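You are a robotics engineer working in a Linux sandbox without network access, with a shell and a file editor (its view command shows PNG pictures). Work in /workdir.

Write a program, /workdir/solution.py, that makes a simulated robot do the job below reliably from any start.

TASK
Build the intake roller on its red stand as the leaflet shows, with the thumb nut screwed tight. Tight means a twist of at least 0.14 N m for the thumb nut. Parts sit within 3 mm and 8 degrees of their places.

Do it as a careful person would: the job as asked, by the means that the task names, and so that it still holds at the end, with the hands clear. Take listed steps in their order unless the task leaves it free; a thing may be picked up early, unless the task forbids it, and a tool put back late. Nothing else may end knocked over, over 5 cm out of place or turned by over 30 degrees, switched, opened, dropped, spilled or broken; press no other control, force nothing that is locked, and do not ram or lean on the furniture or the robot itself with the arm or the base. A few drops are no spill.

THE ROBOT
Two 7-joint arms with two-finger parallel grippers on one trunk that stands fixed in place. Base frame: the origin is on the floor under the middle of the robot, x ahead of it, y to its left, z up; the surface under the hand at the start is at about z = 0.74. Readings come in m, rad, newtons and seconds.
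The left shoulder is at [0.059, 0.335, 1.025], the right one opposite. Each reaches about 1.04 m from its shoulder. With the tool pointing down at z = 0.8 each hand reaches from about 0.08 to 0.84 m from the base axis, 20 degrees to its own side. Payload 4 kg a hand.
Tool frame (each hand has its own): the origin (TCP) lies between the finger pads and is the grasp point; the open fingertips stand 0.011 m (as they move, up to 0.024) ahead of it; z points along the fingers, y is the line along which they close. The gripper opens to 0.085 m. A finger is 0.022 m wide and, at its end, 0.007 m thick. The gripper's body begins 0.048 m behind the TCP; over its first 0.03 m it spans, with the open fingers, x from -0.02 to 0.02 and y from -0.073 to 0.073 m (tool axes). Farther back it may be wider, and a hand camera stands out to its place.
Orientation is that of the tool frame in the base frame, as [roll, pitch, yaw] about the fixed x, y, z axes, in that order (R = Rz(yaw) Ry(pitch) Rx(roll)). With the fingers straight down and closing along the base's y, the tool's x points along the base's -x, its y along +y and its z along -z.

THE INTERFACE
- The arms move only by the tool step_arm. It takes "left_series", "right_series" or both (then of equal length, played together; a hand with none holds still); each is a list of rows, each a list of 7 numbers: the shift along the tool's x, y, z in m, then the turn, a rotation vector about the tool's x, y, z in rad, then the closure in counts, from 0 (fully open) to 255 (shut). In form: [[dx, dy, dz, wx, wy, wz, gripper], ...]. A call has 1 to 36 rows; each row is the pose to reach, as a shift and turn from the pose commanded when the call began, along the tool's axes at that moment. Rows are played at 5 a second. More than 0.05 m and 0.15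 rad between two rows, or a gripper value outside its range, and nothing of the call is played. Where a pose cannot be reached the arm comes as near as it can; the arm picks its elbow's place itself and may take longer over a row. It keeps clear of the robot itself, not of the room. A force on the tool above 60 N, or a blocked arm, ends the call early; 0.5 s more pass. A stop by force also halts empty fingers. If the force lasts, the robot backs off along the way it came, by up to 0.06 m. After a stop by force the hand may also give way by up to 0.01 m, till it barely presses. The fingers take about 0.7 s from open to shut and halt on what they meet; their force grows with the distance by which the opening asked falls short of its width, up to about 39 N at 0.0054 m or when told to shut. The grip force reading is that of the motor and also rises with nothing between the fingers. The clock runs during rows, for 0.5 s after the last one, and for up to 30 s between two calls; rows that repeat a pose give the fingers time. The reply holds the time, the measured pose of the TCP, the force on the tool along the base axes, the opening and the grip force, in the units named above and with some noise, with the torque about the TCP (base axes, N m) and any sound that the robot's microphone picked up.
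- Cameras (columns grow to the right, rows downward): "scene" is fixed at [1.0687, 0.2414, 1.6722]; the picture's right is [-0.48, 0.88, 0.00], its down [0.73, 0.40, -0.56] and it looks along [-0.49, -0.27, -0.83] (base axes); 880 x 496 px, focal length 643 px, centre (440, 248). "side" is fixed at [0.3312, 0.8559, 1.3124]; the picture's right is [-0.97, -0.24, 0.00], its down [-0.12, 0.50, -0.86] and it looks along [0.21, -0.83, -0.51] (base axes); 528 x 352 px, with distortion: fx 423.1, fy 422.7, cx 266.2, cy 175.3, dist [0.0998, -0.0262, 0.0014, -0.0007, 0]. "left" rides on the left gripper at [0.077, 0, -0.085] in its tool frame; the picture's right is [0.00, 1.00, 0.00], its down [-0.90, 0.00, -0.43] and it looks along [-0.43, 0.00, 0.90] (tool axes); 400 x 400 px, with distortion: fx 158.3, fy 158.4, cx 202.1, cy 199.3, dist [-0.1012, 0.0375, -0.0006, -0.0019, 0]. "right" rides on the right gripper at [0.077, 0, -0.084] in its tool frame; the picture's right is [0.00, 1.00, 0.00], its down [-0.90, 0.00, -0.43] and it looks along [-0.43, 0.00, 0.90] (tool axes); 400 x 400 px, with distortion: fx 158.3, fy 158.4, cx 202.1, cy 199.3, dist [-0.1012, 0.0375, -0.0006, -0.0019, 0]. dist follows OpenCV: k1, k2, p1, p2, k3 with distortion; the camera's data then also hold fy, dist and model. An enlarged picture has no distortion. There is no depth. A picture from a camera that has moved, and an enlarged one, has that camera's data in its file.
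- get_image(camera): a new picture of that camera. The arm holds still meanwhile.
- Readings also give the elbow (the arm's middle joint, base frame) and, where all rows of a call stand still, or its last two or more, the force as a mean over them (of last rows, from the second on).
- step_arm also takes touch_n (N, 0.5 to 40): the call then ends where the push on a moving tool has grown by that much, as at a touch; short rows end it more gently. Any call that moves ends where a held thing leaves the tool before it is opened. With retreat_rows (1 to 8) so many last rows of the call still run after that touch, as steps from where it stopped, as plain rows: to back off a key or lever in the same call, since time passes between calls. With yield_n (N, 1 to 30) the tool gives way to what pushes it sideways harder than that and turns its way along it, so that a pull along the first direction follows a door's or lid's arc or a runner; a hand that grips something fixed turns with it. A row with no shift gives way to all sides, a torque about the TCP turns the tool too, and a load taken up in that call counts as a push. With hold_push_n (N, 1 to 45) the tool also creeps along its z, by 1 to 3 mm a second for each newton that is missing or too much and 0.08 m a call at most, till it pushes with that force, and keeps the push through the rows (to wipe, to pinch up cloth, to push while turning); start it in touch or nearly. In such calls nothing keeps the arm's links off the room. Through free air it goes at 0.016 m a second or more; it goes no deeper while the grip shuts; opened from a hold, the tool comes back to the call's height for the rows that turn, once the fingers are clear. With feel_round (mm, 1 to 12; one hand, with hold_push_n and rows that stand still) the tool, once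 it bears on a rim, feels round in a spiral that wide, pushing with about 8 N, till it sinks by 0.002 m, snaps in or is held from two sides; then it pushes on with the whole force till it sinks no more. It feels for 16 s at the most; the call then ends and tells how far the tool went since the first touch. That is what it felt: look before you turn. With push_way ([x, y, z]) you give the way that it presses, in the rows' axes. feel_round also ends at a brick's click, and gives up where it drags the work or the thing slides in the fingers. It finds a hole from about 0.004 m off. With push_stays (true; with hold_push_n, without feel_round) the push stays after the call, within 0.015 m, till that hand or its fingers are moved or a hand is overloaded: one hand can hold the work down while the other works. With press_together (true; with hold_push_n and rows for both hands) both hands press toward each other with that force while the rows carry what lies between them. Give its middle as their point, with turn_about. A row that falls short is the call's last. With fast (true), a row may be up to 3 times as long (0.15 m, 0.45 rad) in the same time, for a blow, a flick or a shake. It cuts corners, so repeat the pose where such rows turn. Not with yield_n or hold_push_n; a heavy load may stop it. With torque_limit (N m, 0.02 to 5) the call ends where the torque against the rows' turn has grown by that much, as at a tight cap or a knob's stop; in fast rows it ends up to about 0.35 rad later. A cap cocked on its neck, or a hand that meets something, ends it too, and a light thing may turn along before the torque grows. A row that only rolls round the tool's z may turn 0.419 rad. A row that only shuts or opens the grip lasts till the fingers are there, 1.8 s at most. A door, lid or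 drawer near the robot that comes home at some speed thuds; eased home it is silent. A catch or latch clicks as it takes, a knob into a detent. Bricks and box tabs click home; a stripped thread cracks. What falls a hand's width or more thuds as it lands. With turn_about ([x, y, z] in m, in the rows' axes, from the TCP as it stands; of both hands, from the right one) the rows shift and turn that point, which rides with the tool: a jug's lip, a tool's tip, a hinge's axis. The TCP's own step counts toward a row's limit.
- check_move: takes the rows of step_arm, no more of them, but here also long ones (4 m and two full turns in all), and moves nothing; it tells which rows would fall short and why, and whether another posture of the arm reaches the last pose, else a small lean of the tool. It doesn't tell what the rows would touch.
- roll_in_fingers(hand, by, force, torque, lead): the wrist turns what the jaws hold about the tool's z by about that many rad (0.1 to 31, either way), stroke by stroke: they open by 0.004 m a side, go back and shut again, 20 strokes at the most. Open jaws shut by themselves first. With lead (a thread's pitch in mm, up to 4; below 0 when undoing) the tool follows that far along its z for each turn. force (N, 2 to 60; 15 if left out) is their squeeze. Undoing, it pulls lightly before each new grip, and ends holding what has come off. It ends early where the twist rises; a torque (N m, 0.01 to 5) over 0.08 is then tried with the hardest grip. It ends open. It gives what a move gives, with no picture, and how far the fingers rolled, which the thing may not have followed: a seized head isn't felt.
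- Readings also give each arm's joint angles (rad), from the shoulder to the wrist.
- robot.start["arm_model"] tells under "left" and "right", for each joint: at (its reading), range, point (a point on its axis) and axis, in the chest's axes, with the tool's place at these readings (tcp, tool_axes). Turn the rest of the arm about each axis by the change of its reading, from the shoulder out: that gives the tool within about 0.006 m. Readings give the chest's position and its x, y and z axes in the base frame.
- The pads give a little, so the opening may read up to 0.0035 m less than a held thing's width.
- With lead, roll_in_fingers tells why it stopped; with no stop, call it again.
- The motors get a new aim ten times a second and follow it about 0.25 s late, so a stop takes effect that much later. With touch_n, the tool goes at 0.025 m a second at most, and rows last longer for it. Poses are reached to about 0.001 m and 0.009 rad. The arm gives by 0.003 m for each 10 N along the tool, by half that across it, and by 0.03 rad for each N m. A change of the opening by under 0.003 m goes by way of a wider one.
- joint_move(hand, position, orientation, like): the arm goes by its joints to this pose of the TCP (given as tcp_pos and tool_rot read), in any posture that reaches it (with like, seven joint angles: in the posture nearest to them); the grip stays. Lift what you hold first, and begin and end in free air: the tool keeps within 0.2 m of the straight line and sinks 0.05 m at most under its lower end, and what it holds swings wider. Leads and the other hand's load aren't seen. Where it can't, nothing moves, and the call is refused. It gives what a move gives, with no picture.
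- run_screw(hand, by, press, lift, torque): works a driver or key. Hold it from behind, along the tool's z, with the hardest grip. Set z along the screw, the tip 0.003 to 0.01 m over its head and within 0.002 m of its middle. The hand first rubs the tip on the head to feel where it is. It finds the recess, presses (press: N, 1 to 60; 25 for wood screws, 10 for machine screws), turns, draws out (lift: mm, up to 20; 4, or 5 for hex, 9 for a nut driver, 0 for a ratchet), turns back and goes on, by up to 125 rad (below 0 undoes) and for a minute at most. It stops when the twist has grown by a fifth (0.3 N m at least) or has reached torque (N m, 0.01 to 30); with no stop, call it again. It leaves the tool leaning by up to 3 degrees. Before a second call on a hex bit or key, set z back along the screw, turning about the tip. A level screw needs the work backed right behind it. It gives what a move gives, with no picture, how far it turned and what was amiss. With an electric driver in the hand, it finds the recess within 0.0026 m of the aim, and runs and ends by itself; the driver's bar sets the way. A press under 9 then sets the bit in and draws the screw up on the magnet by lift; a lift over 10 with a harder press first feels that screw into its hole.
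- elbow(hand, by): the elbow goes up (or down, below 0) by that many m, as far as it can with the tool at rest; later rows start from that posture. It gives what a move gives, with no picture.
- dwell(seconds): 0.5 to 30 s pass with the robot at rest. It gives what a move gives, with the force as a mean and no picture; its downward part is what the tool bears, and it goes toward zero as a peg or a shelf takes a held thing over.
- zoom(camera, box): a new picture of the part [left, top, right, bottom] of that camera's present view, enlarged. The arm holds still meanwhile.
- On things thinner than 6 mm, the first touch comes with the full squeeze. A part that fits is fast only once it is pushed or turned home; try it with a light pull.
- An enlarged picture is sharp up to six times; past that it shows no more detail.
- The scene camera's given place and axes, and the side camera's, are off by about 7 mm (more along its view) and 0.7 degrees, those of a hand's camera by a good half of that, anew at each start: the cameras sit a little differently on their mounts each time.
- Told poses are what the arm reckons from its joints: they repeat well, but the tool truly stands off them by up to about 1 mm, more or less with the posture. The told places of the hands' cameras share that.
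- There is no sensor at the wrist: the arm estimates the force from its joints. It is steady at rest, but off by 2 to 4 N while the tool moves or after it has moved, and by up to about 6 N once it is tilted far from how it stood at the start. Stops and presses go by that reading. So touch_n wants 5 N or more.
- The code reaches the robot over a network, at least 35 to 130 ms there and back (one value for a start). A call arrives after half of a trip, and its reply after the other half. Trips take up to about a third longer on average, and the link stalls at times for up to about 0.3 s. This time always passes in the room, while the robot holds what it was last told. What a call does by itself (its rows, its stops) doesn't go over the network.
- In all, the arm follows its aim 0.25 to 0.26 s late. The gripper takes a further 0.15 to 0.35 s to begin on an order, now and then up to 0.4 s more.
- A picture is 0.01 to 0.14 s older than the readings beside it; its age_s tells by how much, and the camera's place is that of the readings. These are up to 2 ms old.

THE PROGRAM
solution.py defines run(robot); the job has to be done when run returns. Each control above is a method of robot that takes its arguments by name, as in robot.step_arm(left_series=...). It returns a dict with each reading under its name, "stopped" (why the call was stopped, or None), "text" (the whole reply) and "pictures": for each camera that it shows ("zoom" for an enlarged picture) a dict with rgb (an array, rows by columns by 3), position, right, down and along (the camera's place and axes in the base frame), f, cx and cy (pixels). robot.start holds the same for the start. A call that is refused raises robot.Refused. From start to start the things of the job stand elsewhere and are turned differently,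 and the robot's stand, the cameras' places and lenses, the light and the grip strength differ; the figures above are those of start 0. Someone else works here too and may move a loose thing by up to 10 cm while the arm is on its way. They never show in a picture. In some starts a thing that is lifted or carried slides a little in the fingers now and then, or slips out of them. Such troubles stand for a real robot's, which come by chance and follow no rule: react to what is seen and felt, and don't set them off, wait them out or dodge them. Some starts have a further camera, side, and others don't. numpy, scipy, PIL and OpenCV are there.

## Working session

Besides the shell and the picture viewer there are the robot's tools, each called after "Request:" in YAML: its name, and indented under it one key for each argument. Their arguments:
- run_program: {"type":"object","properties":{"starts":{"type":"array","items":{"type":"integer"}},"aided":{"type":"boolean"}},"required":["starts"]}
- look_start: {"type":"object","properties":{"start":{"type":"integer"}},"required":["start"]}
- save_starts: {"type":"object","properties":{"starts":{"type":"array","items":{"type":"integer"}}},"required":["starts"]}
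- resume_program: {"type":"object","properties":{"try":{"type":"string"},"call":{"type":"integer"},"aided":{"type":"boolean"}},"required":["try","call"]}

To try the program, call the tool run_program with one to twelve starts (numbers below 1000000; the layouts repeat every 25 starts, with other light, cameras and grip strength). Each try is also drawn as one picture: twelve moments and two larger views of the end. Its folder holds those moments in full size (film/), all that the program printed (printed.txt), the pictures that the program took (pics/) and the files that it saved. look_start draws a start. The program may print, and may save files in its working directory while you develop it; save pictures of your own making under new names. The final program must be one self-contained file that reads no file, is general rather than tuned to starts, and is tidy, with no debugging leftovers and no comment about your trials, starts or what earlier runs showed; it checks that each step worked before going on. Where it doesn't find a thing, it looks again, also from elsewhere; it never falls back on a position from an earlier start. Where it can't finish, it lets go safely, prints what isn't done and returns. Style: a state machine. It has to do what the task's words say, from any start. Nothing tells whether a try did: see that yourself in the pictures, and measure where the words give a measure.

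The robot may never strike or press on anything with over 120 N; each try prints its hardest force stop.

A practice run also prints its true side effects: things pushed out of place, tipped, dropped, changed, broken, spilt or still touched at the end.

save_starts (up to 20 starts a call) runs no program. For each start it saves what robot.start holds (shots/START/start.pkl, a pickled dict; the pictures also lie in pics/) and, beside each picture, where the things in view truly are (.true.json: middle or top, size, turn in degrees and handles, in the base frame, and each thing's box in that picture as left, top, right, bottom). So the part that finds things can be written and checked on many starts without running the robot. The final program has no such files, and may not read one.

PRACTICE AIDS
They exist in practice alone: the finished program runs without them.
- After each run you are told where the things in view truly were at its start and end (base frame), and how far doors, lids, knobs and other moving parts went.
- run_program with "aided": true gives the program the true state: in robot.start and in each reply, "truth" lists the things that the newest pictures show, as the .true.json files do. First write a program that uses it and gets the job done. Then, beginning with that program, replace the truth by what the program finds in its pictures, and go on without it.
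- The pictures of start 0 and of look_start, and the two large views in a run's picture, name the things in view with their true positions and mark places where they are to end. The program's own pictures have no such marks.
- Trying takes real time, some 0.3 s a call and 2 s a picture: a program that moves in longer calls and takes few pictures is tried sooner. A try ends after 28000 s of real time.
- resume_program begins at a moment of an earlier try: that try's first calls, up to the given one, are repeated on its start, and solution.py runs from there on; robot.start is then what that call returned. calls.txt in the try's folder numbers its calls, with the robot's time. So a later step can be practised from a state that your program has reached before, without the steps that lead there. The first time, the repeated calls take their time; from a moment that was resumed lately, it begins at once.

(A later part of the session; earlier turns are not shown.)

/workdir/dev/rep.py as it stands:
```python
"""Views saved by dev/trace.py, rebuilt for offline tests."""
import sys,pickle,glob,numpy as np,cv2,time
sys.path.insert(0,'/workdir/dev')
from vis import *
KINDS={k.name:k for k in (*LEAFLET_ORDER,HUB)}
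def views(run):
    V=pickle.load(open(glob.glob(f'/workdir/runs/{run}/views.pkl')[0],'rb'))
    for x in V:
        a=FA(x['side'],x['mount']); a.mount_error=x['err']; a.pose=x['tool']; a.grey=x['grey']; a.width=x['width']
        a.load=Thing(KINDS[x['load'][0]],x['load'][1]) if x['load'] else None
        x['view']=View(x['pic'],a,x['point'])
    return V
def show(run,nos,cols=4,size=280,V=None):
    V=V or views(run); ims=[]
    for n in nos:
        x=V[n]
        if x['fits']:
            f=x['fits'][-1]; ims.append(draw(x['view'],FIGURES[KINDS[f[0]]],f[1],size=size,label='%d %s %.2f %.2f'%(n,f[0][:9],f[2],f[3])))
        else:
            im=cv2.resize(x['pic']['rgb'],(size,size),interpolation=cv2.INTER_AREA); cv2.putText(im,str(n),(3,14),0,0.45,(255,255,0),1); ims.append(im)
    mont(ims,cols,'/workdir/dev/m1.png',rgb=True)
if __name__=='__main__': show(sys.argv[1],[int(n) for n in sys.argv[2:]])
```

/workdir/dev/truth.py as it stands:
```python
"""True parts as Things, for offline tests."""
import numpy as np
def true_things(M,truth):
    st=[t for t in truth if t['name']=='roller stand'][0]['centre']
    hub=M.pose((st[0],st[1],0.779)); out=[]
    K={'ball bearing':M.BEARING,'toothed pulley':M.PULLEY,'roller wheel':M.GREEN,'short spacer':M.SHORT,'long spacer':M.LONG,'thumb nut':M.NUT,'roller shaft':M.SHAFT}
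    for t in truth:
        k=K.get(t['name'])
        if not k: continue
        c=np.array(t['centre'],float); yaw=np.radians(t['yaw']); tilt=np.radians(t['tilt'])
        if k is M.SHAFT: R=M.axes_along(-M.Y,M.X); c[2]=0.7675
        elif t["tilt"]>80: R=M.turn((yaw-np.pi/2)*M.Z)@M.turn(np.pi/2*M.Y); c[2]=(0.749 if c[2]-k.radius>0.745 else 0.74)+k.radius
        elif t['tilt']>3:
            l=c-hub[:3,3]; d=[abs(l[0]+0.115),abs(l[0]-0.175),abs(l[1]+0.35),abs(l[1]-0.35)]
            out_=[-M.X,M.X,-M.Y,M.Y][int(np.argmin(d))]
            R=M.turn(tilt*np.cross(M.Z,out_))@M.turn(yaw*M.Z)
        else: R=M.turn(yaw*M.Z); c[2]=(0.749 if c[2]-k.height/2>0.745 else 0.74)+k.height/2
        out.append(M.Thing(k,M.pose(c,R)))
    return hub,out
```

```bash
cd /workdir && python /tmp/w/h2.py spacer,bear,nut,pull,shaft,wheel 017_start{1,3,4,8,9,15}; sed -i "s/f=last\[-1\]/f=last[-2]; rt=last[-1].score\/f.score/; s/'|',seen is/'| %.2f'%rt,seen is/" /tmp/w/h1.py; python /tmp/w/h1.py spacer,nut,bear 017_start{1,3,4,8,9,15} | cut -c1-130
```

```text
== ball bearing 25 min e 0.74 c 1.00 s 87.0 err approach [0.6 1.9] false 81 0.38/0.00/9.4 0.38/0.41/6.0 0.38/0.81/5.7 0.40/0.22/5.3 0.35/0.62/4.7
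   start1 47 a True e 0.77 c 1.00 s 89.5 [ 0.8 -1.7  0.2] ang 0 true 0 free 2 [np.float64(0.99)]
== green wheel 25 min e 0.23 c 0.08 s -3.6 err approach [ 1. 24.] false 2 *0.77/1.00/107.6 *0.74/0.75/101.4
   start8 60 a False e 0.23 c 0.08 s -3.6 [-10.7   9.8  19.1] ang 87 true 0 free 87 []
== long spacer 20 min e 0.72 c 0.55 s 35.6 err approach [0.5 1.1] false 18 0.79/0.00/36.9 0.79/0.00/35.7 0.76/0.00/35.6 0.79/0.00/35.5 0.73/0.00/34.7
== orange wheel 25 min e 0.79 c 1.00 s 116.2 err approach [0.9 1.6] false 0 
   start3 89 a True e 0.84 c 1.00 s 121.5 [ 0.6  1.4 -0.5] ang 0 true 11 free 11 [np.float64(0.41)]
   start4 31 s True e 0.79 c 1.00 s 119.9 [-0.3 -1.2 -4. ] ang 10 true 12 free 2 [np.float64(0.79)]
== shaft 12 min e 0.68 c 0.28 s 58.3 err approach [3.3 6.6] false 14 0.58/0.22/32.2 0.45/0.42/28.2 0.43/0.40/24.1 0.43/0.70/24.0 0.42/0.24/18.1
   start1 41 a True e 0.68 c 0.33 s 58.3 [ 0.2 -0.1 -6.6] ang 3 true 90 free 87 [np.float64(0.79)]
   start3 45 a True e 0.77 c 0.35 s 72.5 [-0.6 -2.3 -0.4] ang 0 true 90 free 90 [np.float64(0.94)]
   start4 44 a True e 0.72 c 0.37 s 65.7 [-0.2  3.9 -1.3] ang 3 true 90 free 87 [np.float64(0.78)]
   start9 21 s True e 0.80 c 0.69 s 80.8 [-4.6 -0.3  4.7] ang 3 true 90 free 88 [np.float64(0.68)]
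   start15 49 a True e 0.73 c 0.42 s 68.2 [ 0.2  4.3 -1.1] ang 2 true 90 free 88 [np.float64(0.82)]
== short spacer 26 min e 0.41 c 0.54 s 4.0 err approach [ 0.9 24.9] false 9 0.41/0.00/7.9 0.42/0.60/4.1 0.34/0.00/1.2 0.33/0.17/1.1 0.34/0.00/1.0
   start1 63 a True e 0.86 c 1.00 s 47.8 [ 0.1 -1.9  0.2] ang 0 true 0 free 0 [np.float64(0.97)]
   start15 70 a False e 0.41 c 0.54 s 4.0 [ 8.5 19.  13.7] ang 83 true 0 free 83 []
== thumb nut 13 min e 0.64 c 1.00 s 24.7 err approach [1.1 1.3] false 0 
== toothed pulley 12 min e 0.81 c 1.00 s 58.8 err approach [1.  1.9] false 0 
   start8 55 a True e 0.85 c 1.00 s 73.2 [-1.   1.6 -0.1] ang 0 true 0 free 0 [np.float64(0.99)]
start1 49  ball b e 0.80 c 1.00 [-0.6 -0.5 -0.3] tilt [-0.7  0.1] | 0.98 [-0.7 -0.5 -0. ] tilt [-0.   0.1]
start1 67  short  e 0.76 c 1.00 [-1.1 -0.6 -1.3] tilt [ 3.8 -0.1] | 0.90 [-1.5 -0.6  0. ] tilt [-0.1 -0.1]
start1 69 again short  e 0.72 c 1.00 [-1.3 -0.6  0.5] tilt [-5.  -0.2] | 0.88 [-1.5 -0.6  0. ] tilt [ 0.2 -0.2]
start1 71 again short  e 0.73 c 1.00 [-1.2 -0.5  2. ] tilt [-1.2 -0. ] | 0.97 [-0.8 -0.5 -0. ] tilt [ 0.2 -0. ]
start1 271  long s e 0.70 c 0.41 [-1.8 -0.6 -2.6] tilt [ 1.4 -0.2] | 1.05 [-2.6 -0.5 -0. ] tilt [-0.  -0.1]
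start1 282  short  e 0.75 c 1.00 [ 0.6 -0.7 -1.4] tilt [ 3.6 -0.2] | 0.92 [ 0.2 -0.7  0. ] tilt [-0.2 -0.2]
start1 292  ball b e 0.85 c 1.00 [-0.2 -0.3  0.3] tilt [-0.9 -0.2] | 0.99 [-0.2 -0.3  0. ] tilt [-0.1 -0.2]
start1 297  thumb  e 0.76 c 0.66 [-0.9 -0.2 -0.1] tilt [ 0.  -0.1] | 1.00 [-0.9 -0.2 -0. ] tilt [-0.  -0.1]
start3 52  ball b e 0.71 c 1.00 [-1.  -0.1 -4.8] tilt [13.2 -0.3] | 0.43 [-1.  -0.1 -4.8] tilt [13.2 -0.3]
start3 71  short  e 0.78 c 1.00 [-1.7  0.1 -1.6] tilt [3.2 0. ] | 0.93 [-2.1  0.2  0. ] tilt [-0.2  0.1]
start3 86  long s e 0.70 c 0.37 [-1.4  0.  -2.7] tilt [1.5 0.2] | 0.86 [-2.1  0.5  0. ] tilt [0.1 0.1]
start3 100  short  e 0.77 c 1.00 [-0.1  0.1 -0.5] tilt [3.4 0. ] | 0.97 [-0.2  0.2  0. ] tilt [0.1 0. ]
start3 110  ball b e 0.84 c 1.00 [0.1 0.1 0. ] tilt [-0.9  0.1] | 0.99 [0.1 0.1 0. ] tilt [-0.1  0.1]
start3 115  thumb  e 0.76 c 0.95 [ 0.5  0.1 -1. ] tilt [-0.2  0. ] | 0.97 [ 0.2  0.1 -0. ] tilt [ 0.1 -0. ]
start4 52  ball b e 0.78 c 1.00 [-0.6  0.1 -4. ] tilt [12.9 -0.1] | 0.44 [-0.6  0.1 -4. ] tilt [12.9 -0.1]
start4 68  short  e 0.79 c 1.00 [-0.8 -0.1 -1.3] tilt [3.7 0.2] | 0.92 [-1.1 -0.1  0. ] tilt [0.1 0.2]
start8 52  ball b e 0.80 c 1.00 [ 0.1 -0.1 -0.5] tilt [-0.8  0. ] | 0.99 [-0.1 -0.2 -0. ] tilt [0. 0.]
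start8 70  short  e 0.74 c 1.00 [-0.3  0.  -1.7] tilt [ 3.9 -0.2] | 0.95 [-0.7  0.   0. ] tilt [-0.2 -0.2]
start8 83  long s e 0.73 c 0.34 [-2.4 -0.1  0.8] tilt [-0.2 -0.2] | 0.97 [-2.3 -0.1  0. ] tilt [-0.1 -0.2]
start8 93  short  e 0.78 c 1.00 [-1.9  0.1  1.2] tilt [ 0.6 -0. ] | 0.96 [-1.5  0.1  0. ] tilt [-0.2  0. ]
start8 95 again short  e 0.77 c 1.00 [-3.4  0.1 -0.4] tilt [1.3 0.1] | 0.95 [-3.4  0.   0. ] tilt [0.2 0.1]
start8 97 again short  e 0.75 c 1.00 [-3.2  0.2 -0.2] tilt [-1.4  0.1] | 0.94 [-3.3  0.1 -0. ] tilt [0.  0.1]
start8 107  ball b e 0.84 c 1.00 [-1.  -0.1 -1.6] tilt [-0.4  0.1] | 0.86 [-1.4 -0.1 -0. ] tilt [-0.4  0.1]
start8 112  thumb  e 0.80 c 0.98 [ 0.4  0.1 -0.6] tilt [0.4 0.1] | 0.97 [ 0.3  0.1 -0. ] tilt [-0.2  0.2]
start9 48  ball b e 0.81 c 1.00 [ 0.1  0.  -1.2] tilt [-1.  0.] | 0.97 [-0.3 -0.  -0. ] tilt [0.1 0. ]
start9 63  short  e 0.77 c 1.00 [-0.5 -0.1 -1.4] tilt [3.8 0. ] | 0.96 [-0.9 -0.1 -0. ] tilt [0.2 0.1]
start9 74  long s e 0.74 c 0.39 [-0.6 -0.1  0.2] tilt [-0.4 -0.3] | 0.98 [-0.6 -0.1 -0. ] tilt [-0.  -0.3]
start9 84  short  e 0.68 c 0.89 [ 0.  -0.2 -6.6] tilt [-1.4  0.1] | 0.83 [ 0.  -0.2 -6.6] tilt [-1.4  0.1]
start9 96  ball b e 0.84 c 1.00 [-0.2  0.1 -2.5] tilt [-1.2  0.2] | 0.85 [-0.2  0.1 -2.5] tilt [-1.2  0.2]
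start9 101  thumb  e 0.71 c 0.85 [-1.4 -0.1 -0.6] tilt [-0.4 -0.1] | 0.98 [-1.6 -0.1 -0. ] tilt [-0.2 -0. ]
start9 103 again thumb  e 0.72 c 0.82 [-1.3 -0.1 -0.7] tilt [-0.6  0.1] | 0.98 [-1.6 -0.1 -0. ] tilt [-0.2  0.1]
start15 55  ball b e 0.82 c 1.00 [ 0.4  0.4 -0.7] tilt [-0.7  0.1] | 0.97 [ 0.2  0.4 -0. ] tilt [0.1 0.1]
start15 71  short  e 0.73 c 1.00 [-0.4  0.3 -0.9] tilt [ 2.2 -0. ] | 0.99 [-0.8  0.3  0. ] tilt [-0.1 -0.1]
start15 83  long s e 0.75 c 0.44 [-2.2  0.4  0.6] tilt [-0.2  0. ] | 1.00 [-2.1  0.4  0. ] tilt [ 0.1 -0. ]
start15 85 again long s e 0.76 c 0.43 [-2.1  0.4  0.3] tilt [-0.2  0.2] | 1.01 [-2.1  0.4  0. ] tilt [0.  0.2]
start15 87 again long s e 0.75 c 0.43 [-2.2  0.5  0.5] tilt [-0.1  0.2] | 1.03 [-2.1  0.4 -0. ] tilt [0.  0.2]
start15 89 again long s e 0.72 c 0.43 [-2.4  0.4  1.3] tilt [-0.5  0.2] | 1.08 [-2.1  0.4  0. ] tilt [-0.2  0.2]
start15 91 again long s e 0.72 c 0.45 [-2.5  0.6  1.1] tilt [ 0.4 -0.1] | 1.07 [-2.1  0.4  0. ] tilt [ 0.1 -0.1]
start15 93 again long s e 0.71 c 0.44 [-1.5  0.4 -2.3] tilt [2.1 0.2] | 1.06 [-2.1  0.4  0. ] tilt [-0.1  0.3]
start15 119 again long s e 0.73 c 0.44 [-0.8  0.3 -2.3] tilt [ 1.4 -0.2] | 1.09 [-1.5  0.3  0. ] tilt [ 0.1 -0.2]
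start15 130  short  e 0.82 c 0.59 [ 1.1  0.4 -0.9] tilt [-1.6  0. ] | 0.85 [-0.1  0.5 -0. ] tilt [-0.  0.]
start15 142  ball b e 0.84 c 1.00 [-1.2  0.4  0.1] tilt [-0.8  0.1] | 1.00 [-1.2  0.4  0. ] tilt [-0.3  0.1]
start15 147  thumb  e 0.74 c 0.42 [ 2.2  0.3 -2.4] tilt [-0.8 -0.1] | 0.81 [ 2.2  0.3 -2.4] tilt [-0.8 -0.1]
start15 149 again thumb  e 0.74 c 0.42 [ 2.3  0.3 -2.4] tilt [-0.9 -0. ] | 0.78 [ 2.3  0.3 -2.4] tilt [-0.9 -0. ]
start15 151 again thumb  e 0.74 c 0.40 [ 2.2  0.3 -2.3] tilt [-0.7  0. ] | 0.82 [ 2.2  0.3 -2.3] tilt [-0.7  0. ]
```

```bash
cd /workdir; ls; wc -l src/*.py; cat src/10_base.py src/20_arm.py
```

```text
dev
pics
runs
shots
solution.py
src
start0
  154 src/10_base.py
  238 src/20_arm.py
   91 src/30_view.py
  136 src/40_figures.py
  197 src/45_fit.py
   98 src/50_world.py
  136 src/55_find.py
  202 src/60_plan.py
  408 src/70_job.py
 1660 total
"""Builds the intake roller on its stand, in the leaflet's order, and screws the thumb nut tight.

Things are found in the hand cameras by colour and then measured by fitting their edges.
A part is gripped with the hand leaning back, so that the shaft passes the hand and the part
can be guided all the way down to its seat. The job itself is the state machine `Job`.
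"""
import itertools
from dataclasses import dataclass
from enum import Enum, auto

import cv2
import numpy as np
from scipy.optimize import least_squares
from scipy.spatial.distance import cdist
from scipy.spatial.transform import Rotation

# ---------------------------------------------------------------------------- geometry

X, Y, Z = np.eye(3)
DEG = np.pi / 180
SIXTH = 60 * DEG
FINGERS_DOWN = np.diag([1.0, -1.0, -1.0])
FLIP = np.diag([1.0, -1.0, -1.0, 1.0])


def turn(vector):
    return Rotation.from_rotvec(vector).as_matrix()


def turn_of(matrix):
    return Rotation.from_matrix(matrix).as_rotvec()


def unit(vector):
    return vector / np.maximum(np.linalg.norm(vector, axis=-1, keepdims=True), 1e-12)


def pose(place=(0, 0, 0), axes=np.eye(3)):
    result = np.eye(4)
    result[:3, :3], result[:3, 3] = axes, place
    return result


def inverse(frame):
    return pose(-frame[:3, :3].T @ frame[:3, 3], frame[:3, :3].T)


def shifted(frame, by):
    return pose(frame[:3, 3] + by, frame[:3, :3])


def carry(frame, points):
    """Points given in a frame, expressed in that frame's parent."""
    return np.asarray(points) @ frame[:3, :3].T + frame[:3, 3]


def spin(angle):
    return pose(axes=turn(angle * Z))


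def axes_along(axis, hint=X):
    """Axes whose z is `axis` and whose x is as near to `hint` as can be."""
    across = np.cross(axis, hint)
    if np.linalg.norm(across) < 0.03:
        across = np.cross(axis, X if abs(axis[0]) < 0.7 else Y)
    across = unit(across)
    return np.column_stack([np.cross(across, axis), across, axis])


def lean_of(frame):
    return np.arccos(np.clip(frame[2, 2], -1, 1))


def apart(a, b):
    """Distance and angle between two poses."""
    return np.linalg.norm(a[:3, 3] - b[:3, 3]), np.linalg.norm(turn_of(a[:3, :3].T @ b[:3, :3]))


def aim(heading, tilt, roll=0.0):
    """Tool axes: camera side towards `heading`, fingers raised that way by `tilt` from down."""
    return turn(heading * Z) @ turn(roll * X) @ turn(-tilt * Y) @ FINGERS_DOWN


def circle(radius, height, count, start=0.0):
    angle = start + np.linspace(0, 2 * np.pi, count, endpoint=False)
    return np.column_stack([radius * np.cos(angle), radius * np.sin(angle), np.full(count, height)])


# ---------------------------------------------------------------------------- the kit

@dataclass(frozen=True)
class Kind:
    """A part's frame is at its middle, z along its bore, x through a corner of its hexagon."""
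    name: str
    radius: float
    height: float
    hexagonal: bool
    reversible: bool = True

    @property
    def width(self):
        """Between the pads that hold it."""
        return FLATS if self is SHAFT else 2 * self.radius


SHAFT = Kind("shaft", 0.0074, 0.220, True, False)
BEARING = Kind("ball bearing", 0.0143, 0.009, True)
PULLEY = Kind("toothed pulley", 0.021, 0.018, True)
GREEN = Kind("green wheel", 0.0254, 0.020, True)
ORANGE = Kind("orange wheel", 0.0254, 0.020, True)
SHORT = Kind("short spacer", 0.0103, 0.013, False)
LONG = Kind("long spacer", 0.0103, 0.030, False)
NUT = Kind("thumb nut", 0.0125, 0.020, False, False)
HUB = Kind("stand", 0.01975, 0.0, True, False)
TIP = Kind("shaft's tip", 0.0074, 0.028, True, False)       # its frame is on the shoulder
LEAFLET_ORDER = (SHAFT, BEARING, PULLEY, GREEN, SHORT, ORANGE, LONG, ORANGE, SHORT, GREEN,
                 BEARING, NUT)

FLATS = 0.0127                          # the shaft's width across flats
COLLAR_RADIUS, COLLAR_FOOT, COLLAR_TOP = 0.0125, -0.088, -0.078     # in the shaft's frame
COLLAR_MIDDLE = (COLLAR_FOOT + COLLAR_TOP) / 2
SHOULDER, STUD_TIP = 0.096, 0.110
NUT_TRAVEL, PITCH_MM = 0.006, 1.0       # from where the nut rests on the stud to where it is tight
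STAND_RADIUS = 0.060
PLATE_BELOW_HUB, BOARD_BELOW_HUB, TABLE_BELOW_HUB = 0.011, 0.030, 0.039
CRADLED_BELOW_HUB = 0.0117                                          # the axis of the shaft in its cradle
BOARD = (-0.115, -0.35), (0.175, 0.35)                              # corners in the hub's frame
CRADLE_BLOCK = (0.107, 0.043, -1), (0.163, 0.057, -0.012)
TABLE_GUESS = 0.74


@dataclass(eq=False)
class Thing:
    kind: Kind
    pose: np.ndarray

    @property
    def place(self):
        return self.pose[:3, 3]


def twin(kind, frame, near):
    """Of the poses in which a part looks as at `frame`, the one turned least from `near`."""
    if kind.reversible and frame[:3, 2] @ near[:3, 2] < 0:
        frame = frame @ FLIP
    x, y = near[:3, 0] @ frame[:3, :2]
    angle = np.arctan2(y, x)
    return frame @ spin(round(angle / SIXTH) * SIXTH if kind.hexagonal else angle)


class Trouble(Exception):
    """A step did not work out."""


# ---------------------------------------------------------------------------- arms

OPEN_WIDTH, WIDTH_PER_COUNT = 0.0852, 0.000334
PAD_HALF = 0.011
ROW_SHIFT, ROW_TURN, ROWS_PER_CALL = 0.04, 0.13, 36
EASY_POSTURE = np.array([-0.9, 0.6, -0.9, 1.7, 0.1, 0.8, 1.3])     # elbow up and out
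GREATEST_ZOOM = 6


def fingertip(width):
    """How far the fingertips stand ahead of the TCP at an opening."""
    return np.sqrt(0.05715 ** 2 - (width / 2 - 0.0052) ** 2) - 0.0324


def hand_shape(width):
    """Balls (x, y, z, radius) in the tool frame that cover the hand and wrist."""
    tip, gap = fingertip(width), width / 2
    balls = [(x, gap + y, tip - back, 0.0) for x in (-PAD_HALF, 0, PAD_HALF)
             for y, back in ((0, 0), (0.007, 0), (0.013, 0.006), (0, 0.01), (0.013, 0.017),
                             (0, 0.02), (0.013, 0.028), (0, 0.03))]
    knuckle, heel = (gap + 0.005, tip - 0.042), (gap + 0.024, tip - 0.048)
    crank = (0.054 + 0.11 * width, -0.064 - 0.26 * width)
    for a, b, x in ((knuckle, (0.013, -0.077), 0.013), (heel, crank, 0.008)):
        balls += [(side * x, y, z, 0.007) for side in (-1, 1) for y, z in np.linspace(a, b, 5)]
    balls += [(0, 0.02, -0.085, 0.021), (-0.042, 0.014, -0.09, 0.014), (-0.042, 0.014, -0.11, 0.014),
              (0.068, 0.028, -0.153, 0.022)]
    balls += [(x, -y, z, radius) for x, y, z, radius in balls]
    balls += [(0, 0, -0.068, 0.021), (0, 0, -0.125, 0.041), (0.082, 0, -0.098, 0.02),
              (0.055, 0, -0.113, 0.009), (0.068, 0, -0.153, 0.022)]
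    balls += [(0, 0, z, 0.049) for z in np.linspace(-0.16, -0.31, 6)]
    return np.array(balls)


def part_shape(thing):
    """Balls that cover a part."""
    kind = thing.kind
    if kind is SHAFT:
        heights = np.linspace(-0.104, 0.104, 22)
        radii = np.where(abs(heights - COLLAR_MIDDLE) < 0.006, 0.013, 0.0075)
        return np.column_stack([carry(thing.pose, heights[:, None] * Z), radii])
    rims = np.vstack([circle(kind.radius, end * kind.height / 2, 12) for end in (-1, 1)])
    return np.column_stack([carry(thing.pose, rims), np.zeros(len(rims))])


class Linkage:
    """One arm's kinematics, for many postures at a time."""

    def __init__(self, model, chest):
        self.zero, self.limits = np.array(model["at"]), np.array(model["range"])
        self.points, self.axes = carry(chest, model["point"]), unit(model["axis"] @ chest[:3, :3].T)
        self.tool = chest @ pose(model["tcp"], np.array(model["tool_axes"]).T)

    def forward(self, joints):
        axes, place = np.tile(np.eye(3), (len(joints), 1, 1)), np.zeros((len(joints), 3))
        points, hinges = [], []
        for point, axis, angle in zip(self.points, self.axes, (joints - self.zero).T):
            points.append(axes @ point + place)
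            hinges.append(axes @ axis)
            axes = axes @ turn(angle[:, None] * axis)
            place = points[-1] - axes @ point
        return (axes @ self.tool[:3, 3] + place, axes @ self.tool[:3, :3],
                np.stack(points, 1), np.stack(hinges, 1))

    def follow(self, joints, paths):
        """Tracks paths (path, step, 4, 4) from a posture. Returns the last postures, each path's
        least distance from a joint's end (below 0: out of reach) and the joints' places."""
        joints = np.tile(joints, (len(paths), 1))
        slack, places = np.full(len(paths), np.inf), []
        for goal in np.swapaxes(paths, 0, 1):
            for _ in range(10):
                place, axes, points, hinges = self.forward(joints)
                error = np.hstack([goal[:, :3, 3] - place,
                                   0.3 * turn_of(goal[:, :3, :3] @ np.swapaxes(axes, 1, 2))])
                missed = np.linalg.norm(error, axis=1) > 0.0007
                if not (missed & (slack >= 0)).any():
                    break
                rates = np.concatenate([np.cross(hinges, place[:, None] - points), 0.3 * hinges], 2)
                gram = np.swapaxes(rates, 1, 2) @ rates + 1e-4 * np.eye(6)
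                step = (rates @ np.linalg.solve(gram, error[..., None]))[..., 0]
                step /= np.maximum(1, abs(step).max(1, keepdims=True) / 0.3)
                joints = np.clip(joints + step, *self.limits.T)
            room = np.minimum(joints - self.limits[:, 0], self.limits[:, 1] - joints).min(1)
            slack = np.minimum(slack, np.where(missed, -1, room))
            places.append(points)
        return joints, slack, np.stack(places, 1)


class Link:
    """The robot and its newest readings."""

    def __init__(self, robot):
        self.robot, self.readings, self.at_rest = robot, dict(robot.start), True

    def call(self, control, **arguments):
        try:
            reply = getattr(self.robot, control)(**arguments)
        except self.robot.Refused as refusal:
            raise Trouble(f"{control} was refused: {refusal}") from None
        self.readings.update(reply)
        self.at_rest = control in ("dwell", "zoom")
        return reply

    def rest(self):
        if not self.at_rest:
            self.call("dwell", seconds=0.5)


class Arm:
    def __init__(self, link, side):
        self.link, self.side, self.sign = link, side, 1 if side == "left" else -1
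        start = link.readings
        chest = pose(start["chest position"], np.array(start["chest axes"]).T)
        self.linkage = Linkage(start["arm_model"][side], chest)
        self.goal, self.closure = self.pose, 0
        self.load = None        # the Thing in the fingers, posed in the tool frame
        self.lens = start["pictures"][side]
        self.grey = grey_of(self.lens["rgb"])
        self.mount = inverse(self.pose) @ camera_pose(self.lens)
        self.mount_error = np.eye(4)
        self.home = pose((0.50, 0.42 * self.sign, 1.0), aim(-60 * DEG * self.sign, 25 * DEG))
        place, axes = self.linkage.forward(EASY_POSTURE[None])[:2]
        self.home_joints = self.linkage.follow(EASY_POSTURE, self.line(pose(place[0], axes[0]), self.home)[None])[0][0]

    def read(self, name):
        return self.link.readings[f"{self.side}_{name}"]

    @property
    def pose(self):
        return pose(self.read("tcp_pos"), Rotation.from_euler("xyz", self.read("tool_rot")).as_matrix())

    @property
    def joints(self):
        return np.array(self.read("joint angles"))

    @property
    def width(self):
        return self.read("width")

    @property
    def camera(self):
        """The camera's pose in the tool frame."""
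        return self.mount @ self.mount_error

    @property
    def shape(self):
        """Balls in the tool frame that cover the hand and its load."""
        hand = hand_shape(self.width)
        return np.vstack([hand, part_shape(self.load)]) if self.load else hand

    @property
    def bulk(self):
        """A few large balls in the base frame that cover the hand and the arm."""
        joints = self.linkage.forward(self.joints[None])[2][0]
        hand = carry(self.pose, [(0, 0, 0), (0, 0.04, -0.05), (0, -0.04, -0.05), (0.05, 0, -0.125)])
        middles = np.vstack([hand, np.linspace(carry(self.pose, -0.12 * Z), joints[5], 4),
                             np.linspace(joints[5], joints[3], 5)[1:]])
        return np.column_stack([middles, np.full(len(middles), 0.06)])

    def angles(self, frame):
        """Heading, roll and pitch of a tool pose; the heading within the wrist's range."""
        heading, roll, pitch = Rotation.from_matrix(frame[:3, :3] @ FINGERS_DOWN).as_euler("ZXY")
        middle = -35 * DEG * self.sign
        return np.array([(heading - middle + np.pi) % (2 * np.pi) - np.pi + middle, roll, pitch])

    def line(self, a, b, count=None, shift=ROW_SHIFT):
        """Poses on the straight way from a to b, without a."""
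        first, last = self.angles(a), self.angles(b)
        if count is None:
            swing = np.hypot(abs(last - first)[[0, 2]].sum() * abs(np.sin([first[1], last[1]])).max() ** 0.5,
                             np.linalg.norm(last - first))
            count = int(max(np.linalg.norm(b[:3, 3] - a[:3, 3]) / shift, swing / ROW_TURN)) + 1
        path = np.tile(np.eye(4), (count, 1, 1))
        path[:, :3, 3] = np.linspace(a[:3, 3], b[:3, 3], count + 1)[1:]
        angles = np.linspace(first, last, count + 1)[1:]
        path[:, :3, :3] = Rotation.from_euler("ZXY", angles).as_matrix() @ FINGERS_DOWN
        return path

    def through(self, stops, **spacing):
        return np.concatenate([self.line(a, b, **spacing) for a, b in zip(stops, stops[1:])])

    def play(self, path, **guards):
        """Plays poses as rows; tells whether all of them were reached."""
        while len(path):
            steps = inverse(self.goal) @ path[:ROWS_PER_CALL]
            rows = np.column_stack([steps[:, :3, 3], turn_of(steps[:, :3, :3])])
            rows = list(itertools.takewhile(lambda row: np.linalg.norm(row[3:]) < 2.8, rows.tolist()))
            reply = self.link.call("step_arm", **{f"{self.side}_series": [row + [self.closure] for row in rows]},
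                                   **guards)
            if not self.note_goal(path[len(rows) - 1], reply):
                return False
            path = path[len(rows):]
        return True

    def note_goal(self, target, reply):
        """Keeps track of the commanded pose after a call; tells whether the call ran through."""
        if f"{self.side} hand out of reach" in reply["text"]:
            self.goal = self.pose
            return False
        if reply["stopped"]:
            way = unit(target[:3, 3] - self.goal[:3, 3])
            target = shifted(self.goal, way * (way @ (self.pose - self.goal)[:3, 3]))
        distance, angle = apart(target, self.pose)
        self.goal = target if distance < 0.007 and angle < 0.04 else self.pose
        return not reply["stopped"]

    def slide(self, target, shift=ROW_SHIFT, **guards):
        return self.play(self.line(self.goal, target, shift=shift), **guards)

    def open_to(self, width):
        self.closure = int(np.clip(round((OPEN_WIDTH - width) / WIDTH_PER_COUNT), 0, 255))
        self.play(self.goal[None])

    def holds(self, kind):
        return abs(self.width - kind.width) < 0.0035

    def reset(self):
        """Goes home by the joints, into the posture that plans start from."""
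        self.link.call("joint_move", hand=self.side, position=self.home[:3, 3].tolist(),
                       orientation=Rotation.from_matrix(self.home[:3, :3]).as_euler("xyz").tolist(),
                       like=self.home_joints.tolist())
        self.goal = self.home if apart(self.pose, self.home)[0] < 0.005 else self.pose

    def look(self, point, half_size):
        """An enlarged picture of what lies within `half_size` of a point."""
        self.link.rest()
        x, y, depth = carry(inverse(self.pose @ self.camera), point)
        corners = (np.array([x, y]) + half_size * np.array([[-1, 0], [1, 0], [0, -1], [0, 1]])) / depth
        k1, k2 = self.lens.get("dist", (0, 0))[:2]
        square = np.minimum((corners ** 2).sum(1, keepdims=True), 2)
        pixels = corners * (1 + k1 * square + k2 * square ** 2) * self.lens["f"]
        pixels += self.lens["cx"], self.lens["cy"]
        size = np.array(self.lens["rgb"].shape[1::-1])
        half = np.clip(np.ptp(pixels, axis=0).max(), size.min() / GREATEST_ZOOM, size.min()) / 2
        middle = np.clip(pixels.mean(0), half, size - half)
        box = [int(round(edge)) for edge in (*(middle - half), *(middle + half))]
        return View(self.link.call("zoom", camera=self.side, box=box)["pictures"]["zoom"], self, point)
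```

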